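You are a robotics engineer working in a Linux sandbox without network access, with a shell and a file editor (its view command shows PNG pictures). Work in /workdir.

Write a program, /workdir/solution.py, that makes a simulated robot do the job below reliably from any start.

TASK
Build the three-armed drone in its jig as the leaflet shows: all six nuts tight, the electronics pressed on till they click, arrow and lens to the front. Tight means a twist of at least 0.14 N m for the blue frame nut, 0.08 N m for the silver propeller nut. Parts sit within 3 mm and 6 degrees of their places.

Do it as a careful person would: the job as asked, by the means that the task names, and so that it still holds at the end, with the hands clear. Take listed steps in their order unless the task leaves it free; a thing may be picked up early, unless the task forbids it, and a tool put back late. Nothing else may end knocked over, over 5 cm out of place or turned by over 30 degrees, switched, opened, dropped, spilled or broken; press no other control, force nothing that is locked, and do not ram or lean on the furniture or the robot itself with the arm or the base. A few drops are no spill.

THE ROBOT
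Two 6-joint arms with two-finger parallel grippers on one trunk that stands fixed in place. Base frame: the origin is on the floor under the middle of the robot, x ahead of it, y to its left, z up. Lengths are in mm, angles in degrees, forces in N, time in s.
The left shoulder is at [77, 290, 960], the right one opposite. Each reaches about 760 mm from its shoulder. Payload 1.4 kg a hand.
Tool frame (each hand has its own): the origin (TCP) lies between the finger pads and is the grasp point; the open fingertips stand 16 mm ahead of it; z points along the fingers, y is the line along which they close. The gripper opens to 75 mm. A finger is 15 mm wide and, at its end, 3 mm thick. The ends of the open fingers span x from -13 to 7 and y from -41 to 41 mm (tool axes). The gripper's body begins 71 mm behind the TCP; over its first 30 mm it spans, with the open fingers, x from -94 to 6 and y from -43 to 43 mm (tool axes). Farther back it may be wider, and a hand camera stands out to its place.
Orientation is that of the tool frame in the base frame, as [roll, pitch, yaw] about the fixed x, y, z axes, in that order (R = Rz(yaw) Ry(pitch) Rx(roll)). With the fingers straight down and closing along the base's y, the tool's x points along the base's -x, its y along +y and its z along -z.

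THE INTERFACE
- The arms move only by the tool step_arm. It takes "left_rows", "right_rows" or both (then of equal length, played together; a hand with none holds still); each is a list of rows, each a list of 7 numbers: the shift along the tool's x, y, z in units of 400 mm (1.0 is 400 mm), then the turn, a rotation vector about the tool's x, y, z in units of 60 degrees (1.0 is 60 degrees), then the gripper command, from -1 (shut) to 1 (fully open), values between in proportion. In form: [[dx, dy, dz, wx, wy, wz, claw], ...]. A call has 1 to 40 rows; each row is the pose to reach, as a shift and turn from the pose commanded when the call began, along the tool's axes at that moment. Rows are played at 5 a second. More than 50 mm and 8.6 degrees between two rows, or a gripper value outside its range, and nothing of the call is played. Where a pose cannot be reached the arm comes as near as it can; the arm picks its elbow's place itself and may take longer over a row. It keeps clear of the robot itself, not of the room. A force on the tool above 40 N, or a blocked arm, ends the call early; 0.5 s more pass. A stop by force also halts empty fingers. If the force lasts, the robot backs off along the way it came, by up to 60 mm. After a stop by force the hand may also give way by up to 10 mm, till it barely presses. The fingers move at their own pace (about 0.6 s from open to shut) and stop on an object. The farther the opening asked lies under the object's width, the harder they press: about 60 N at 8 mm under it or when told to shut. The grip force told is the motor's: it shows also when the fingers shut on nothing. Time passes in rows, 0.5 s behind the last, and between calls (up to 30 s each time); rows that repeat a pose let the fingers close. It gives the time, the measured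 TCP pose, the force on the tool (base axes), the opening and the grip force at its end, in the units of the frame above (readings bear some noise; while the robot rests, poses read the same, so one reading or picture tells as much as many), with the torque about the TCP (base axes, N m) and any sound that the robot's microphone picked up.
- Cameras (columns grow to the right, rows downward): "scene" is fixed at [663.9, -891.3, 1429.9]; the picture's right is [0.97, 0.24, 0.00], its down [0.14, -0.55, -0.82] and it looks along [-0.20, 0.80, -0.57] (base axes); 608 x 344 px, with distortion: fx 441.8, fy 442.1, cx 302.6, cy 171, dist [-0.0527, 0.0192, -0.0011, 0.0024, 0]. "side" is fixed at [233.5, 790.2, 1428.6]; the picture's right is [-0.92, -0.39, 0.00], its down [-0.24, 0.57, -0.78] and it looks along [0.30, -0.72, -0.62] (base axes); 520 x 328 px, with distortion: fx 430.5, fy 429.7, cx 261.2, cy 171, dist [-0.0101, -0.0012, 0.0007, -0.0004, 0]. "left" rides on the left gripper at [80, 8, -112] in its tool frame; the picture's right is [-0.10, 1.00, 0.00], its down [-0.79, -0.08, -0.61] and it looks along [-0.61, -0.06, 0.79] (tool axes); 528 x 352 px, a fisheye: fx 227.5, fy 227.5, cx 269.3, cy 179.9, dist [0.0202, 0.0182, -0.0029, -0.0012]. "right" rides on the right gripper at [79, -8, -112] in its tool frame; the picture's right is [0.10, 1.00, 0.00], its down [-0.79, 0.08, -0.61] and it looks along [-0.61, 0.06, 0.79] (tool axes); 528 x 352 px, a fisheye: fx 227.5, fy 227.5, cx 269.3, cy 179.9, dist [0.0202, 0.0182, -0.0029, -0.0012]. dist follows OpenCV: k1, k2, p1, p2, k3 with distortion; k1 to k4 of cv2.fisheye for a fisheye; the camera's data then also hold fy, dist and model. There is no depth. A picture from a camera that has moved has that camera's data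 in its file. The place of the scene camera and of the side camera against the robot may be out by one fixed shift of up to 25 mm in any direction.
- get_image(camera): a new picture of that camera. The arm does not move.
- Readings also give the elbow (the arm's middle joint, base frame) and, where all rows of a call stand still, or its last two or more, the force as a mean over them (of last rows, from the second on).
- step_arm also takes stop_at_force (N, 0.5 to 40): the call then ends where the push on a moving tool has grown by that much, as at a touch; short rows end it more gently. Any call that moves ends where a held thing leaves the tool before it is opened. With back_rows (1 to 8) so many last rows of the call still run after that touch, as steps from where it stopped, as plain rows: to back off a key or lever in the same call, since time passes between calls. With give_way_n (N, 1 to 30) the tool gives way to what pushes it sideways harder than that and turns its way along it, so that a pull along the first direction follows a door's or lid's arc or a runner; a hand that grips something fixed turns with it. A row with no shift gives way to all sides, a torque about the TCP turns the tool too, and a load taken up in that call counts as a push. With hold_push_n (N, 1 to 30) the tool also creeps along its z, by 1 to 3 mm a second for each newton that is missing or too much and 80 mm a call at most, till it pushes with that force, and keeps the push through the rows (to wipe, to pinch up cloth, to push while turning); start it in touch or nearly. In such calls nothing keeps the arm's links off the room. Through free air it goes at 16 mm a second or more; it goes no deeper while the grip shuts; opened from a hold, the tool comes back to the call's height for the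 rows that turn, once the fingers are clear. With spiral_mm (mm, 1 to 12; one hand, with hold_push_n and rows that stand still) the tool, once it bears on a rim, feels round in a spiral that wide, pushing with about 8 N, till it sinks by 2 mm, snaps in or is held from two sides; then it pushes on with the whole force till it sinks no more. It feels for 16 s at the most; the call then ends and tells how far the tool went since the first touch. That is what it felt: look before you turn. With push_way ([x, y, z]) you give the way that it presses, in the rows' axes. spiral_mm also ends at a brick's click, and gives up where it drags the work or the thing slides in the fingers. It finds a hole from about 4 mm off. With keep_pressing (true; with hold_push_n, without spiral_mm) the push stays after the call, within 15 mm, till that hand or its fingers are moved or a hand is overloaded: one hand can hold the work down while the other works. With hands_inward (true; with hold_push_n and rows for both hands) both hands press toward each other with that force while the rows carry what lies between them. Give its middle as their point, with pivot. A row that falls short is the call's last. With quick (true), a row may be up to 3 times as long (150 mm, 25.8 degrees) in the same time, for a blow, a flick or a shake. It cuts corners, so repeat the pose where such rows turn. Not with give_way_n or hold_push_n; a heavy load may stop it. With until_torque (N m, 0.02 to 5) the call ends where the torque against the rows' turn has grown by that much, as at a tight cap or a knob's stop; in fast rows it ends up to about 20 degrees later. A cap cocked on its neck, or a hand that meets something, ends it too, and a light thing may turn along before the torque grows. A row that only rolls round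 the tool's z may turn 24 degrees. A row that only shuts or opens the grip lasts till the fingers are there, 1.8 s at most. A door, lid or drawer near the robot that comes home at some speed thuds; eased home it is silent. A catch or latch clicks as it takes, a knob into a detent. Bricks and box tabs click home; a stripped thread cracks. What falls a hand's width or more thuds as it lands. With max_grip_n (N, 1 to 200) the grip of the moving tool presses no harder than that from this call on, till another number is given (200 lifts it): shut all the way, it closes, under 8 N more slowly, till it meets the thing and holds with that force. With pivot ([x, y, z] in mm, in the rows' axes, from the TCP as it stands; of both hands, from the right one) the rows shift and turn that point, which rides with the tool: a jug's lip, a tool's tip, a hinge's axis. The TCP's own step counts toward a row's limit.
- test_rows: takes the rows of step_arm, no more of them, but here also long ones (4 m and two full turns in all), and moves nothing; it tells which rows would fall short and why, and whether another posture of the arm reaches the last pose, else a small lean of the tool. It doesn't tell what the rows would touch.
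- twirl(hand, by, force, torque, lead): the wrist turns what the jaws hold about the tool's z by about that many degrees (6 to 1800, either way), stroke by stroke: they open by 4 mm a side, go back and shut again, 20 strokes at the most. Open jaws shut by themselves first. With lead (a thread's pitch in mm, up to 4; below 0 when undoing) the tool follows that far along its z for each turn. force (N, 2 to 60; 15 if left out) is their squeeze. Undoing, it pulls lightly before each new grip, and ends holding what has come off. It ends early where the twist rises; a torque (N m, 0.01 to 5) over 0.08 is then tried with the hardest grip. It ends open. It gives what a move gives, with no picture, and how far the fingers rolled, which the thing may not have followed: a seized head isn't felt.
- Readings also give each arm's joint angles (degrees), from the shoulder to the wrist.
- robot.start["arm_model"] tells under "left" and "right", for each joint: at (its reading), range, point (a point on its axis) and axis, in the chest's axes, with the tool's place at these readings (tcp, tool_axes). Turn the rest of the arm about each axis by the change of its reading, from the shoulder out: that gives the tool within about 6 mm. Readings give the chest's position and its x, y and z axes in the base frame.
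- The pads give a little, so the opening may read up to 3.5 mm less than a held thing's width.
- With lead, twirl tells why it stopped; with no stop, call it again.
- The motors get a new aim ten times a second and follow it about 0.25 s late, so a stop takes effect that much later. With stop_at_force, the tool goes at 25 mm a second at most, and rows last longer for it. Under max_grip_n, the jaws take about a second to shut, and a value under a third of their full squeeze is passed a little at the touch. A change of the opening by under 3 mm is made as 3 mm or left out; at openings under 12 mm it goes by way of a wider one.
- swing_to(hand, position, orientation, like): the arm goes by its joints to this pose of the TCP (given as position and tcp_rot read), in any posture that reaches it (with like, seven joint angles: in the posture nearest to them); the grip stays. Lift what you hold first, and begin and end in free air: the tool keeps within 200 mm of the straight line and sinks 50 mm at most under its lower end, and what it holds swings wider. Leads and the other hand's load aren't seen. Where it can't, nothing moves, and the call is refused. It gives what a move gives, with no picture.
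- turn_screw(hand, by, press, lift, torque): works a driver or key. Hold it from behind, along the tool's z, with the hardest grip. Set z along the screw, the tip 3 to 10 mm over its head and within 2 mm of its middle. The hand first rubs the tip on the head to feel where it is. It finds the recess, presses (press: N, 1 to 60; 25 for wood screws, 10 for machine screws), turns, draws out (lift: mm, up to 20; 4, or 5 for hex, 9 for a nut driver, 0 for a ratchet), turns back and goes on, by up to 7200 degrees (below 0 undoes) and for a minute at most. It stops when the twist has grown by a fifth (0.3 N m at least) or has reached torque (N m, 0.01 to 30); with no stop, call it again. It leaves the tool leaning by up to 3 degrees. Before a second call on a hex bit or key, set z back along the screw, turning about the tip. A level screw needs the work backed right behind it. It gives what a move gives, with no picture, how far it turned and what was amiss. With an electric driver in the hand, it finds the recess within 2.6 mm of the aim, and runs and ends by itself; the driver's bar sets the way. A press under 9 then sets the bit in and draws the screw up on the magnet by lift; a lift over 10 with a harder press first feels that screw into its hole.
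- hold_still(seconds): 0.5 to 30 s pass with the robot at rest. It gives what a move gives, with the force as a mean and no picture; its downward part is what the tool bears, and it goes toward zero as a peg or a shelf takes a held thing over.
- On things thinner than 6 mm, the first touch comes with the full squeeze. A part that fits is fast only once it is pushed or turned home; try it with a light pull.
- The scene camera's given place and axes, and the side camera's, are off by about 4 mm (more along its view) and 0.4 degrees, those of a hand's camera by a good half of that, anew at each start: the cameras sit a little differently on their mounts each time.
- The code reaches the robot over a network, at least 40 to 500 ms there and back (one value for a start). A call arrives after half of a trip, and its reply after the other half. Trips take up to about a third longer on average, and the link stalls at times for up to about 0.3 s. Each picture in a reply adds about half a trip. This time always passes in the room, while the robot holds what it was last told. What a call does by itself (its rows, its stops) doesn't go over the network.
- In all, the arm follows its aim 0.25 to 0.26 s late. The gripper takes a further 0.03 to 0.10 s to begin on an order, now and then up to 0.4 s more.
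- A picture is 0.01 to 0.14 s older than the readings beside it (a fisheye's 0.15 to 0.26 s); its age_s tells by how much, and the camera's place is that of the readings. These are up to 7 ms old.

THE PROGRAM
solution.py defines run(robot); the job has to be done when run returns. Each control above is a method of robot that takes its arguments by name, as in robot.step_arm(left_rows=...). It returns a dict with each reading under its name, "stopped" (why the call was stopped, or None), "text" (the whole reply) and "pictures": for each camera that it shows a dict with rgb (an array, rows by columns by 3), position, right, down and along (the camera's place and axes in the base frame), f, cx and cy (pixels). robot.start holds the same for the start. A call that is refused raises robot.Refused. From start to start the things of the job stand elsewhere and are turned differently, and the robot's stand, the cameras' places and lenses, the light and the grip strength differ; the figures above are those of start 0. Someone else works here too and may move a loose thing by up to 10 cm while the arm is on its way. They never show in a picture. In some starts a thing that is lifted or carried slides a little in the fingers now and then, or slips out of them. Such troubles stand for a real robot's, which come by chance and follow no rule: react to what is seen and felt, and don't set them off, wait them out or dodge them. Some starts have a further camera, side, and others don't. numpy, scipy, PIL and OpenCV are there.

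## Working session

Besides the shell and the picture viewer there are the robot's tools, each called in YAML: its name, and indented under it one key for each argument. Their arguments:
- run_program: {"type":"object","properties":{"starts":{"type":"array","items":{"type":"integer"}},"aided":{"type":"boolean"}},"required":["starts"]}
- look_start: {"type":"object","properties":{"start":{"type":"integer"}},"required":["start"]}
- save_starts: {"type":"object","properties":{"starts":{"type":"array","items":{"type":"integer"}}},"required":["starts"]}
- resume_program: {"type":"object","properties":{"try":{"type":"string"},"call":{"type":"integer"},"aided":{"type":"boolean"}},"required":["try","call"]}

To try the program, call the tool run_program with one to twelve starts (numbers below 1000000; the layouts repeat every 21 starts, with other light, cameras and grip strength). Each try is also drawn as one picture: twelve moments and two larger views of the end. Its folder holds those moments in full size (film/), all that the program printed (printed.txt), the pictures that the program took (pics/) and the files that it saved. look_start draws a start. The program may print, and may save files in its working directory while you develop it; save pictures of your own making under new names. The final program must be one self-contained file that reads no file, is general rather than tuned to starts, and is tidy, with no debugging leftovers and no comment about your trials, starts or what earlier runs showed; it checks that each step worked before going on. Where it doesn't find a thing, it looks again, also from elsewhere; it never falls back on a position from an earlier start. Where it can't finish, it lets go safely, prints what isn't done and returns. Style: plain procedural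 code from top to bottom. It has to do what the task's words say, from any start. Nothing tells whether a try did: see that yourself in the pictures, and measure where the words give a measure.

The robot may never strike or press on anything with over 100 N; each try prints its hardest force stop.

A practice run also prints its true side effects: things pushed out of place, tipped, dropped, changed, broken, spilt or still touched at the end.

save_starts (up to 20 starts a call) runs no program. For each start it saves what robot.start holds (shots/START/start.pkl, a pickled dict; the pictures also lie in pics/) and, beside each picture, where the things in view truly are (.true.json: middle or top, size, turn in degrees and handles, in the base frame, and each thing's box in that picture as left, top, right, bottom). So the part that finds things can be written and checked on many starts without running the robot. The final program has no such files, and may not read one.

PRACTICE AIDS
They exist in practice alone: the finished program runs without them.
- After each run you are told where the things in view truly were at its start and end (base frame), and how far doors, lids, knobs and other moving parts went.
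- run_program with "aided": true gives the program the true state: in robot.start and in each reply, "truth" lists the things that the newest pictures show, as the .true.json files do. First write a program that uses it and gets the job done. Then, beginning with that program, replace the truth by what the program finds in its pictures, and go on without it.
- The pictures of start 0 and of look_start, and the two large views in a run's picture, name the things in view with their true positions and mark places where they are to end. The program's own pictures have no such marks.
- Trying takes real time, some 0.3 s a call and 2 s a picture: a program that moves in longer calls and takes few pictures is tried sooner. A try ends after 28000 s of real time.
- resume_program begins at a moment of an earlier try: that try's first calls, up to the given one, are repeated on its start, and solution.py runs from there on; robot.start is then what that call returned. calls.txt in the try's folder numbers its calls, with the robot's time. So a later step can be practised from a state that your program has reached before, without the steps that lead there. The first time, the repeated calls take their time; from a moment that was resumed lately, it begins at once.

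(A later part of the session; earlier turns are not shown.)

```bash
cd /workdir; cat src/e_kinematics.py src/f_motion.py src/g_finding.py
```

```text
# ---------------------------------------------------------------- the arms' geometry

HANDS = ("left", "right")
SHOULDER = {"left": np.array([60.0, 300, 960]), "right": np.array([60.0, -300, 960])}
UPPER, FORE, BEND, WRIST, HAND, STEP = 264.0, 252.24, 13.76, 74.0, 166.6, 44.0
BOARD = np.array([176.0, 436, 862])  # front, side and top of the board that bears the shoulders
CORNERS = np.array([[7, 0, -35], [45, 0, -125], [20, 0, -10], [40, 0, -40], [60, 0, -70]] + [[x, side * y, z] for side in (1, -1) for x, y, z in (
    (10, 50, -70), (-35, 48, -50), (-55, 48, -50), (-75, 48, -50), (-100, 50, -50), (-108, 50, -100), (95, 26, -105), (85, 26, -135))])  # of a hand, its camera and its view
LEARNT = {hand: np.zeros(12) for hand in HANDS}  # the arms' errors, as far as they are known


def tool_at(place, yaw=0.0, pitch=0.0):
    """The tool pose with level closing line whose fingers point down, and by pitch toward the heading yaw."""
    return pose(place, [0, 0, yaw]) @ pose(turn=[0, 180 - pitch, 0])


def joints_for(hand, at):
    """Joint angles for tool poses (... x 4 x 4), and how many mm of stretch the arm has left."""
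    x, z = at[..., :3, 0], at[..., :3, 2]
    w = at[..., :3, 3] - STEP * x - HAND * z - SHOULDER[hand]
    swing = np.arctan2(w[..., 1], w[..., 0])
    out = np.stack([np.cos(swing), np.sin(swing), 0 * swing], -1)
    across = np.cross(UP, out)
    dip = np.arctan2(np.sum(z * out, -1), z[..., 2]) % (2 * np.pi)
    r, h = np.hypot(w[..., 0], w[..., 1]) - 20 - WRIST * np.sin(dip), w[..., 2] - WRIST * np.cos(dip)
    elbow = np.arccos(np.clip((r * r + h * h - UPPER ** 2 - FORE ** 2) / (2 * UPPER * FORE), -1, 1))
    lift = np.arctan2(r, h) - np.arctan2(FORE * np.sin(elbow), UPPER + FORE * np.cos(elbow))
    x0 = np.cos(dip)[..., None] * out - np.sin(dip)[..., None] * UP
    roll = np.arctan2(np.sum(x * np.cross(z, x0), -1), np.sum(x * x0, -1))
    q = np.stack([swing, lift, elbow, dip - lift - elbow, np.arcsin(np.clip(np.sum(z * across, -1), -1, 1)), roll], -1)
    return np.degrees(q) + [0, 0, BEND, -BEND, 90, 0], UPPER + FORE - np.hypot(r, h)


def tool_for(hand, q):
    swing, lift, elbow, wrist, sway, roll = np.radians(q)
    out, across = np.array([np.cos(swing), np.sin(swing), 0]), np.array([-np.sin(swing), np.cos(swing), 0])
    upper, fore, last = (np.sin(a) * out + np.cos(a) * UP for a in (lift, lift + elbow - np.radians(BEND), lift + elbow + wrist))
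    z, x0 = np.sin(sway) * last - np.cos(sway) * across, np.cross(across, last)
    x = np.cos(roll) * x0 + np.sin(roll) * np.cross(z, x0)
    at = np.eye(4)
    at[:3, :3] = np.c_[x, np.cross(z, x), z]
    at[:3, 3] = SHOULDER[hand] + 20 * out + UPPER * upper + FORE * fore + WRIST * last + HAND * z + STEP * x
    return at


def ease(hand, at):
    """How much room (about mm or degrees) tool poses leave to the arm's limits, truly and as read; below 0 there is none."""
    q, stretch = joints_for(hand, np.array([at, pose(-LEARNT[hand][9:]) @ at]))
    q[1] -= LEARNT[hand][:6]
    board = (np.abs(at[..., None, :3, 3] + CORNERS @ at[..., :3, :3].swapaxes(-1, -2)) - BOARD).max(-1).min(-1)
    return np.minimum(board, np.min([stretch, 88 - abs(q[..., 3]), 85 - abs(q[..., 4] - 90), 118 - abs(q[..., 5]), 165 - q[..., 2],
                                     100 - abs(q[..., 0]), q[..., 1] + 40], (0, 1)))


def toward_shoulder(hand, at):
    return unit((SHOULDER[hand] - at[:3, 3]) * [1, 1, 0])


def reach_to(points):
    """The level distance of points from the nearer shoulder."""
    return np.min([np.linalg.norm(points[..., :2] - SHOULDER[hand][:2], axis=-1) for hand in HANDS], 0)


def bearing(hand, point):
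    return np.degrees(np.arctan2(point[1] - SHOULDER[hand][1], point[0] - SHOULDER[hand][0]))


def nearer_hand(point):
    return HANDS[bool(point[1] < 0)]


def other(hand):
    return HANDS[hand == "left"]


# ---------------------------------------------------------------- moving and looking with a hand
# The readings differ from the true pose by six joint offsets, sag at three joints and a shift of the whole arm.
# One Kalman filter learns these for both arms, and the jig's x, y and heading, from pictures of the jig.

ERRORS = np.array([0, -0.35, 0.5, 0, 0, 0, 0.5, -0.4, 0.9, 0, 0, 1.5])
ERRORS_SPREAD = np.array([0.7, 0.5, 0.5, 2.2, 1.8, 2, 0.2, 0.2, 0.25, 15, 8, 4])
ERRORS_DRIFT = np.array([0.04, 0.04, 0.04, 0.08, 0.08, 0.08, 0.02, 0.02, 0.02, 0.15, 0.15, 0.15])
OWN = {"left": slice(3, 15), "right": slice(15, 27)}
PLAY = np.array([0.15, 0.12, 0.15, 0.25, 0.25, 0.3])
STIFFNESS = np.array([1400, 1400, 1400, 175, 175, 175])  # N mm per degree


class Setback(Exception):
    """A step did not work; the text tells why."""


def gap(a, b):
    """Shift and turn from pose b to pose a."""
    return np.r_[a[:3, 3] - b[:3, 3], turn_of(a @ inverse(b))]


def raised(at, height):
    return pose([0, 0, height]) @ at


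def take_readings(job, reply):
    heard = " ".join(line for line in reply.get("text", "").splitlines() if line.startswith("heard"))
    job["clicks"] += heard.count("snap") + heard.count("click") - heard.count("pop")
    for hand in HANDS:
        if hand + "_position" in reply:
            read = pose(reply[hand + "_position"])
            read[:3, :3] = Rotation.from_euler("xyz", reply[hand + "_tcp_rot"], degrees=True).as_matrix()
            job[hand].update(read=read, width=reply[hand + "_gripper_width"], force=np.array(reply[hand + "_ft_force"]),
                             torque=np.array(reply[hand + "_wrist_torque"]), joints=list(reply[hand + "_joint angles"]))


def joint_errors(q, errors):
    wrist = 0.5 * np.sin(np.radians(q[1] + q[2] + q[3]))
    elbow = 0.63 * np.sin(np.radians(q[1] + q[2] - BEND)) + wrist
    return errors[:6] + np.r_[0, errors[6:9] * [0.66 * np.sin(np.radians(q[1])) + elbow, elbow, 2 * wrist], 0, 0]


def true_pose(job, hand, read=None, model=None):
    read, errors = job[hand]["read"] if read is None else read, (job["model"] if model is None else model)[OWN[hand]]
    q = joints_for(hand, read)[0]
    return pose(errors[9:]) @ tool_for(hand, q + joint_errors(q, errors)) @ inverse(tool_for(hand, q)) @ read


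def wish(job, hand):
    """The true pose that the present command stands for."""
    return true_pose(job, hand, job[hand]["aim"])


def command_for(job, hand, at):
    """The command for a true pose; never quite at full stretch, where the arm strays from its readings."""
    errors = job["model"][OWN[hand]]
    at = pose(-errors[9:]) @ at
    q = read = joints_for(hand, pose(max(2.5 - joints_for(hand, at)[1], 0) * toward_shoulder(hand, at)) @ at)[0]
    for _ in range(2):
        read = q - joint_errors(read, errors)
    return tool_for(hand, read)


def line(a, b, step=40.0, turn=7.0):
    """Poses in a straight line from a (left out) to b."""
    way = gap(b, a)
    n = int(max(np.linalg.norm(way[:3]) / step, np.linalg.norm(way[3:]) / turn)) + 1
    return [about(a[:3, 3], way[:3] * k / n, way[3:] * k / n) @ a for k in range(1, n + 1)]


def move(job, hand, way, **options):
    """Plays a way of true tool poses as rows; a number in it sets the opening. Tells whether all rows were played."""
    arm = job[hand]
    aims, longest = [(arm["aim"], arm["opening"])], 3 if options.get("quick") else 1
    for step in way:
        aim, opening = aims[-1]
        aims += [(at, opening) for at in line(aim, command_for(job, hand, step), 48 * longest, 8.3 * longest)
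                 ] if np.ndim(step) else [(aim, step)]
    for first in range(1, len(aims), 40):
        steps = [(inverse(arm["aim"]) @ aim, opening) for aim, opening in aims[first:first + 40]]
        rows = [np.r_[at[:3, 3] / 400, turn_of(at) / 60, np.clip(opening / 37.5 - 1, -1, 1)].tolist() for at, opening in steps]
        reply = job["robot"].step_arm(**{hand + "_rows": rows}, **options)
        take_readings(job, reply)
        arm["aim"], arm["opening"] = aims[first + len(steps) - 1]
        short = bool(reply["stopped"]) or any("out of reach" in name for name in reply)
        if short:
            aim_at(job, hand, arm["read"])
        if reply["stopped"] and not aim_at(job, other(hand), job[other(hand)]["aim"]):
            job[other(hand)]["aim"] = job[other(hand)]["read"]
        if arm["held"] and arm["opening"] == 0 and ("left the tool" in reply["text"] or arm["width"] < 0.5 * arm["held"]["width"] - 1):
            part, arm["held"] = arm["held"], None
            forget(job, part, true_pose(job, hand)[:3, 3])
            raise Setback(f"the {part['kind']} slipped out of the fingers")
        if "meet the other arm" in reply["text"] and arm["opening"] < job[other(hand)]["opening"] == 75:
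            at = wish(job, other(hand))
            slide_to(job, other(hand), pose(25 * unit(gap(at, arm["read"])[:3] * [1, 1, 0]) + 15 * UP) @ at, 10)
        if short:
            return False
    return True


def aim_at(job, hand, at):
    """Sets a hand's command outright, since a stop leaves that of both hands unknown. Tells whether that was allowed."""
    job[hand]["aim"], turn = at, Rotation.from_matrix(at[:3, :3]).as_euler("xyz", degrees=True)
    try:
        take_readings(job, job["robot"].swing_to(hand=hand, position=at[:3, 3].tolist(), orientation=turn.tolist(), like=job[hand]["joints"]))
        return True
    except job["robot"].Refused:
        say("REFUSED", hand, __import__("sys").exc_info()[1])  #DBG
        return False


def forget(job, part, place):
    """Strikes a part from the list of known ones, and notes where to look for it first."""
    job["parts"] = [p for p in job["parts"] if p is not part]
    job["lost"].append(place)


def pushed(hand, at, point, force):
    """The pose to wish for so that a hand that is stopped at a pose pushes with a force (a vector) at a point."""
    q, tip = joints_for(hand, at)[0], pose(carry(inverse(at), point))
    return tool_for(hand, q + force @ np.degrees(rates_of(lambda q: tool_for(hand, q) @ tip, q)[:3]) / STIFFNESS)


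def slide_to(job, hand, at, step=40.0, rest=0, **options):
    return move(job, hand, line(wish(job, hand), at, step) + [at] * rest, **options)


def find_mount(job, hand, picture):
    """The camera's pose on its hand, corrected by where the picture shows the fingers."""
    view, fingers = balance(make_view(picture)), finger_shape(job[hand]["width"])
    view["at"] = inverse(job[hand]["read"]) @ view["at"]
    at, share = fit([view], fingers, slide(view, fingers, np.eye(4), 8), [2, 2, 3, 0.25, 0.25, 0.25], reaches=(4, 3, 2, 1.5),
                       pivot=view["at"][:3, 3], prior=np.eye(4), axes=view["at"][:3, :3])
    return inverse(at) @ view["at"] if share > 0.4 else view["at"]


def place_view(job, view, tool):
    arm = job[view["hand"]]
    view.update(tool=tool, at=tool @ arm["mount"], near=[(finger_shape(view["width"]), tool)])


def snap(job, hand, picture=None):
    """A picture of a hand's camera, placed by the readings."""
    if picture is None:
        reply = job["robot"].get_image(camera=hand)
        take_readings(job, reply)
        picture = reply["pictures"][hand]
    view = make_view(picture)
    view.update(hand=hand, read=job[hand]["read"], width=job[hand]["width"], seen=None)
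    place_view(job, view, true_pose(job, hand))
    return balance(view, job["jig"], bodies(job, near=view["tool"][:3, 3]) + carried(job, view))


def bodies(job, *left_out, near=None, radius=260):
    """Shapes and poses of the fixtures and of the parts that stand somewhere."""
    out = [(SHAPES[p["kind"]], p["at"]) for p in job["parts"] if p["state"] != "held"
           and not any(p is q for q in left_out) and (near is None or np.linalg.norm(p["at"][:3, 3] - near) < radius)]
    return out if job["jig"] is None else [(SHAPES["jig"], job["jig"]), (SHAPES["rest"], job["jig"])] + out


def carried(job, view):
    part = job[view["hand"]]["held"]
    return [(SHAPES[part["kind"]], view["tool"] @ part["grip"])] if part else []


def rates_of(function, x):
    base = function(x)
    return np.array([gap(function(x + 0.01 * d), base) / 0.01 for d in np.eye(len(x))]).T


def learn(job, mismatch, cov):
    """Updates the model so that a pair of poses that depend on it agrees, unless they are far too far apart."""
    rates = rates_of(lambda model: mismatch(model)[0], job["model"]) - rates_of(lambda model: mismatch(model)[1], job["model"])
    error, weight = gap(*mismatch(job["model"])), np.linalg.inv(rates @ job["doubt"] @ rates.T + cov)
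    if error @ weight @ error < 60:
        gain = job["doubt"] @ rates.T @ weight
        job.update(model=job["model"] - gain @ error, doubt=job["doubt"] - gain @ rates @ job["doubt"])
        LEARNT.update({hand: job["model"][OWN[hand]] for hand in HANDS})
    else: say("OUTLIER", error)  #DBG


def jig_pose(model):
    return pose([model[0], model[1], MAT_TOP + 1], [0, 0, model[2]])


def goal_of(seat):
    return seat["base"]["at"] @ pose(seat["place"], [0, 0, seat["yaw"]])


def offset(kind, at, goal):
    """Shift and turn from a part's pose to a goal; round parts and propellers may have any heading."""
    miss = gap(goal, at)
    if SYMMETRY.get(kind, 1) > 2 or kind == "propeller":
        miss[3:] = np.degrees(np.cross(at[:3, 2], goal[:3, 2]))
    return miss


def play_of(job, part):
    """The freedom of a part of the drone: its play on its seat, and not far from where it was seen last."""
    pivot, axes = part["at"][:3, 3], job["jig"][:3, :3]
    way, stay = freedom(pivot, part["play"], axes), freedom(pivot, [0.7, 0.7, 1, 1.5, 1.5, 1], axes)
    pull = way["stiff"] @ offset(part["kind"], part["at"], goal_of(part["seat"]))
    return dict(way, stiff=way["stiff"] + stay["stiff"], usual=np.linalg.solve(way["stiff"] + stay["stiff"], pull))


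def sight(job, views, wide=False):
    """Fits views and the drone's parts to the jig and to each other, and learns the arms' errors from that.

    Gives for each view the share of the jig's and the drone's edges that it shows where they should be.
    """
    drone, chains = [p for p in job["parts"] if p["state"] == "fitted"], {}
    for part in sorted(drone, key=lambda p: p["at"][2, 3]):
        chains[id(part)] = chains.get(id(part["seat"]["base"]), []) + [play_of(job, part)]
    things = [(SHAPES["jig"], job["jig"], [])] + [(SHAPES[p["kind"]], p["at"], chains[id(p)]) for p in drone]
    whole = merged([thing[:2] for thing in things])
    hidden = [(SHAPES[p["kind"]], p["at"]) for p in job["parts"] if p["state"] == "loose"] + carried(job, views[0])
    hidden, ways = hidden + views[0]["near"] * (len(views) > 1), []
    for view in views:
        way = freedom(view["tool"][:3, 3], [12, 12, 12, 5, 5, 5] if wide else [1.5, 1.5, 1.5, 0.7, 0.7, 0.7])
        turn = inverse(slide(view, whole, np.eye(4), *((36, hidden, (-5, -2.5, 0, 2.5, 5)) if wide else (8, hidden))))
        ways.append(dict(way, x=np.r_[carry(turn, way["pivot"]) - way["pivot"], turn_of(turn)]))
    shares, counts = adjust([(view, [way]) for view, way in zip(views, ways)], things, hidden,
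                            (8, 6, 4, 3, 2, 1.5) if wide else (5, 3, 2, 1.5), 0.2)
    share = np.sum(shares * counts, 1) / np.maximum(counts.sum(1), 100)
    say("    sight", share, counts.sum(1).round(), *[w["x"] for w in ways])  #DBG
    if share[0] > 0.45:
        for part in drone:
            part["at"] = motion(chains[id(part)]) @ part["at"]
        for view, way, good in zip(views, ways, share > 0.45):
            if good:
                place_view(job, view, motion([way]) @ view["tool"])
                anchor(job, view, way["cov"])
    return share


def anchor(job, view, cov):
    """Learns from the pose that a view was found to have against the jig."""
    hand, seen = view["hand"], inverse(job["jig"]) @ view["tool"]
    play = rates_of(lambda q: tool_for(hand, q), joints_for(hand, view["read"])[0]) * PLAY
    job["doubt"][OWN[hand], OWN[hand]] += np.diag(ERRORS_DRIFT ** 2)
    learn(job, lambda model: (jig_pose(model) @ seen, true_pose(job, hand, view["read"], model)),
          cov + play @ play.T + np.diag([0.2, 0.2, 0.2, 0.02, 0.02, 0.02]))
    view["seen"] = seen


def observe(job, hand):
    view = snap(job, hand)
    sight(job, [view])
    return view

# ---------------------------------------------------------------- finding things by their colours

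# Ranges of hue, saturation and value.
COLOURS = {"wood": (32, 47, 0.17, 0.5, 115, 999), "blue": (208, 229, 0.38, 1, 75, 999), "navy": (231, 255, 0.3, 1, 35, 999),
           "purple": (256, 290, 0.3, 1, 60, 999), "red": (-12, 12, 0.42, 1, 60, 999), "orange": (13, 29, 0.6, 1, 130, 999),
           "yellow": (43, 58, 0.52, 1, 85, 999), "green": (100, 165, 0.3, 1, 40, 999), "white": (-20, 340, 0, 0.15, 178, 999),
           "dark": (-20, 340, 0, 0.4, 0, 90), "metal": (-20, 340, 0, 0.27, 75, 205)}
CELL = 2.0


def has_colour(rgb, name):
    hue, saturation, value = np.moveaxis(cv2.cvtColor(np.float32(rgb), cv2.COLOR_RGB2HSV), -1, 0)
    a, b, c, d, e, f = COLOURS[name]
    return ((hue - a) % 360 <= b - a) & (c <= saturation) & (saturation <= d) & (e <= value) & (value <= f)


def colour_mask(view, name):
    """The pixels of a colour; metal is told from the mat by being a little warmer than its surroundings."""
    if name not in view:
        rgb = cv2.GaussianBlur(view["rgb"], (0, 0), 1.0 if name == "metal" else 0.6)
        view[name] = has_colour(rgb, name)
        if name == "metal":
            warmth = tint_image(view, True)[..., 2]
            view[name] &= warmth > np.clip(cv2.medianBlur(np.uint8(warmth + 50), 45), 35, 60) - 34.0
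            view[name] &= cv2.dilate(warmth, np.ones((3, 3))) < 75
    return np.float32(view[name])


def level_grid(half):
    return np.pad(np.moveaxis(np.mgrid[-half[0]:half[0] + 0.1:CELL, -half[1]:half[1] + 0.1:CELL], 0, -1), ((0, 0), (0, 0), (0, 1)))


def top_view(form, rest):
    """A resting shape as seen from above: for its main colours their name, height and cells, and all of its cells."""
    floor = level_grid([CELL * (np.linalg.norm(carry(rest, form["a"])[:, :2], axis=1).max() // CELL + 5)] * 2)
    far, body, part = (m.reshape(floor.shape[:2]) for m in cast([(form, rest)], 1e5 * UP, unit(floor.reshape(-1, 3) - 1e5 * UP))[:3])
    layers = [(name, has_colour(form["colour"][part], name) & (body >= 0)) for name in COLOURS]
    layers = [(name, own) for name, own in layers if own.sum() > (0.9 if name == "metal" else 0.1) * (body >= 0).sum()]
    return [(name, np.median(1e5 - far[own]), np.float32(own)) for name, own in layers], np.float32(body >= 0)


def colour_map(views, name, area, half):
    """How much the views show a colour at each cell of a level area around a pose."""
    cells, total, weights = carry(area, level_grid(half)), 0, 1e-4
    for view in views:
        to = view["at"][:3, 3] - cells[::3, ::3]
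        sharp = (to[..., 2] / np.linalg.norm(to, axis=-1) ** 3 * view["f"][0] ** 2) ** 1.5
        both = cv2.warpAffine(np.float32(np.dstack([project(view, cells[::3, ::3]), sharp])), 3 * np.eye(2, 3), cells.shape[1::-1],
                              borderMode=cv2.BORDER_REPLICATE)
        weight = both[..., 2] * cv2.remap(view["free"], both[..., :2], None, cv2.INTER_LINEAR)
        total, weights = total + weight * sample(colour_mask(view, name), both[..., :2]), weights + weight
    return np.float32(total / weights)


def mask_out(view, known):
    """Takes the pixels that known things cover out of the view's free ones."""
    if "free" not in view:
        pixels = pixel_grid(view, 2)
        view.update(rays=unproject(view, pixels), free=np.float32(in_picture(view, pixel_grid(view, 1), 1)))
    high, wide = view["free"].shape
    clear = np.float32(cast(known, view["at"][:3, 3], view["rays"])[1] < 0).reshape((high + 1) // 2, -1)
    view["free"] *= cv2.resize(cv2.erode(clear, np.ones((3, 3))), (wide, high), interpolation=cv2.INTER_NEAREST)


def search(views, form, rest, area, half, yaws, count):
    """The poses in an area at which a shape's colours match the views best, with their scores."""
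    layers, whole = top_view(form, rest)
    maps = [colour_map(views, name, raised(area, height), half) for name, height, own in layers]
    ring = cv2.dilate(whole, np.ones((9, 9))) - cv2.dilate(whole, np.ones((3, 3)))
    best = turn = -np.ones_like(maps[0])
    for yaw in yaws:
        spin = cv2.getRotationMatrix2D((len(whole) // 2,) * 2, float(yaw), 1)
        patterns = [cv2.warpAffine(own / own.sum() - 0.8 * ring / ring.sum() - 0.3 * (whole - own) / whole.sum(), spin, own.shape)
                    for name, height, own in layers]
        scores = [cv2.filter2D(seen, -1, pattern, borderType=cv2.BORDER_CONSTANT) for seen, pattern in zip(maps, patterns)]
        score = (np.mean(scores, 0) + np.min(scores, 0)) / 2
        best, turn = np.maximum(score, best), np.where(score > best, yaw, turn)
    peaks = np.argwhere((best == cv2.dilate(best, np.ones((9, 9)))) & (best > 0.1) & (reach_to(carry(area, level_grid(half))) < 775))
    peaks = sorted(map(tuple, peaks), key=lambda cell: -best[cell])[:count]
    return [(best[cell], area @ pose([*(np.array(cell) * CELL - half), 0], [0, 0, turn[cell]]) @ rest) for cell in peaks]


def fit_part(job, part, at, views, slack, span=0):
    """The share of a standing part's edges that the views show near a pose, and the pose at which they do."""
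    form = SHAPES[part["kind"]]
    others = bodies(job, part, near=at[:3, 3]) + carried(job, views[-1]) + [(SHAPES["table"], job["jig"])]
    start = slide(views[-1], form, at, span, others) if span else at
    return fit(views, form, start, slack, others, (5, 3, 2, 1.5) if span else (3, 2, 1.5), carry(at, form["middle"].mean(0)), at)[::-1]


def refit(job, part, views, slack, span=0):
    """Corrects a standing part's pose from views. Tells what share of its edges is where it should be."""
    share, at = fit_part(job, part, part["at"], views, slack, span)
    if share > 0.3:
        part["at"] = at
    return share


def turned_round(job, part, view):
    """Tries a square part's other three headings on a near view, and takes one that fits better. Tells whether there was one."""
    trials = [fit_part(job, part, part["at"] @ pose(turn=yaw * UP), [view], [2, 2, 1, 1, 1, 4], 4) for yaw in (90, 180, 270)]
    share, at = max(trials, key=lambda entry: entry[0])
    better = share > part["share"] + 0.04
    if better:
        part.update(at=at, share=share)
    return better


def best_views(views, form, at):
    """The three views that show a shape best, the best one last."""
    points = carry(at, form["middle"])

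    def worth(view):
        to = view["at"][:3, 3] - points
        return np.mean(sample(view["free"], project(view, points)) * to[:, 2] / np.linalg.norm(to, axis=1) ** 3)
    ranked = sorted(views, key=worth)[-3:]
    return [view for view in ranked if worth(view) >= 0.3 * worth(ranked[-1])]


def in_view(job, part, view):
    """Whether other things leave most of a part's edges to be seen."""
    seen, whole = (len(outline(view, SHAPES[part["kind"]], part["at"], others)["edge"]) for others in (bodies(job, part), ()))
    return seen > 0.5 * whole


def strike_gone(job, view):
    """Forgets the loose parts whose places a view shows well, but without them. Tells whether there were any."""
    count = len(job["parts"])
    for part in job["parts"]:
        form, at = SHAPES[part["kind"]], part["at"]
        if part["state"] == "loose" and np.linalg.norm(gap(at, view["at"])[:3]) < 330 and in_picture(view, project(view, at[:3, 3]), 40):
            seen, whole = outline(view, form, at, bodies(job, part)), outline(dict(view, near=[]), form, at)
            if len(seen["edge"]) > 0.7 * len(whole["edge"]) and fit_part(job, part, at, [view], [4, 4, 1.5, 1, 1, 5], 7)[0] < 0.22:
                say("GONE", part["kind"], at[:3, 3])  #DBG
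                forget(job, part, at[:3, 3])
    return len(job["parts"]) < count


def missing(job, kind):
    return KIT[kind] - sum(upright(part["kind"]) == kind for part in job["parts"])


def middle_of(kind, at):
    return carry(at, (SHAPES[kind]["a"].min(0) + SHAPES[kind]["a"].max(0)) / 2)


def confirm(job, kind, at, views):
    """The part near a pose, or turned on the spot, that fits the best views best, with the share of its edges found."""
    views, best = best_views(views, SHAPES[kind], at), dict(share=0)
    slack = {"plate": [4, 4, 6, 4, 4, 8], "propeller": [4, 4, 1.5, 2, 2, 8]}.get(kind, [4, 4, 0.7, 1, 1, 8])
    pivot = middle_of(kind, at) if kind in LONG else at[:3, 3]
    for yaw in range(0, 360 // SYMMETRY.get(kind, 1), 180 if upright(kind) in LONG else 30):
        for height in (0, 6) if kind == "plate" else (0,):
            trials = [dict(kind=kind, state="loose", at=about(pivot, height * UP, yaw * UP) @ at) for view in views]
            share = np.mean([refit(job, part, [view], slack, 7) for part, view in zip(trials, views)])
            best = dict(trials[-1], share=share) if share > best["share"] else best
    return best


def candidates(job, kind, views, area, half):
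    """The parts of a kind that the views seem to show, each with the score of its colours."""
    yaws = range(0, 360 // SYMMETRY.get(kind, 1), 8 if upright(kind) in LONG else 15)
    found = search(views, SHAPES[kind], np.eye(4), area, half, yaws, missing(job, upright(kind)) + (7 if kind == "propeller nut" else 2))
    found = [(score, confirm(job, kind, at, views)) for score, at in found if score > max(0.5 * found[0][0], 0.3 * (kind not in KIT))]
    return [(score, part) for score, part in found if part["share"] > 0.3]


def doubtful(part):
    return part["kind"] not in KIT or part["share"] < 0.7 - 0.1 * SHAPES[part["kind"]]["faint"]


def misled(job, part):
    """How often a hand has come to such a part at this place and not found it."""
    return sum(p["kind"] == part["kind"] and np.linalg.norm(gap(p["at"], part["at"])[:3]) < 10 for p in job["in_vain"])


def find_parts(job, views, area, half):
    """Looks in the views for the parts whose place is not known; for tipped ones where upright ones fit badly."""
    for view in views:
        view.pop("free", None)
        mask_out(view, view["near"] + bodies(job) + carried(job, view))
    for kind in KIT:
        found = candidates(job, kind, views, area, half) if missing(job, kind) else []
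        if sum(part["share"] > 0.78 and not misled(job, part) for score, part in found) < missing(job, kind):
            tipped = [entry for name in SHAPES if name.startswith(kind + ",") for entry in candidates(job, name, views, area, half)]
            likeliest = sorted(tipped, key=lambda entry: -entry[0])[:KIT[kind]]
            found += tipped + [(score, confirm(job, kind, part["at"], views)) for score, part in likeliest]
        merits = [score + 3 * part["share"] + 0.25 * (part["kind"] == kind) - 0.5 * misled(job, part) for score, part in found]
        for score, part in (found[k] for k in np.argsort(merits)[::-1]):
            if part["share"] > 0.3: say("     no", part["kind"], score, part["share"], part["at"][:3, 3], heading(part["at"]), lean(part["at"]))  #DBG
            alike = [middle_of(p["kind"], p["at"]) for p in job["parts"] if upright(p["kind"]) == kind]
            least = 0.725 - score / 2 + (0.175 if part["kind"] == kind else 0.3) * SHAPES[kind]["faint"]
            if missing(job, kind) and part["share"] > max(least, 0.3 if part["kind"] == kind else 0.45) \
                    and all(np.linalg.norm(middle - middle_of(part["kind"], part["at"])) > 14 for middle in alike):
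                say("  found", part["kind"], score, part["share"], part["at"][:3, 3], heading(part["at"]), lean(part["at"]))  #DBG
                job["parts"].append(part)
                for view in views:
                    mask_out(view, [(SHAPES[part["kind"]], part["at"])])
```

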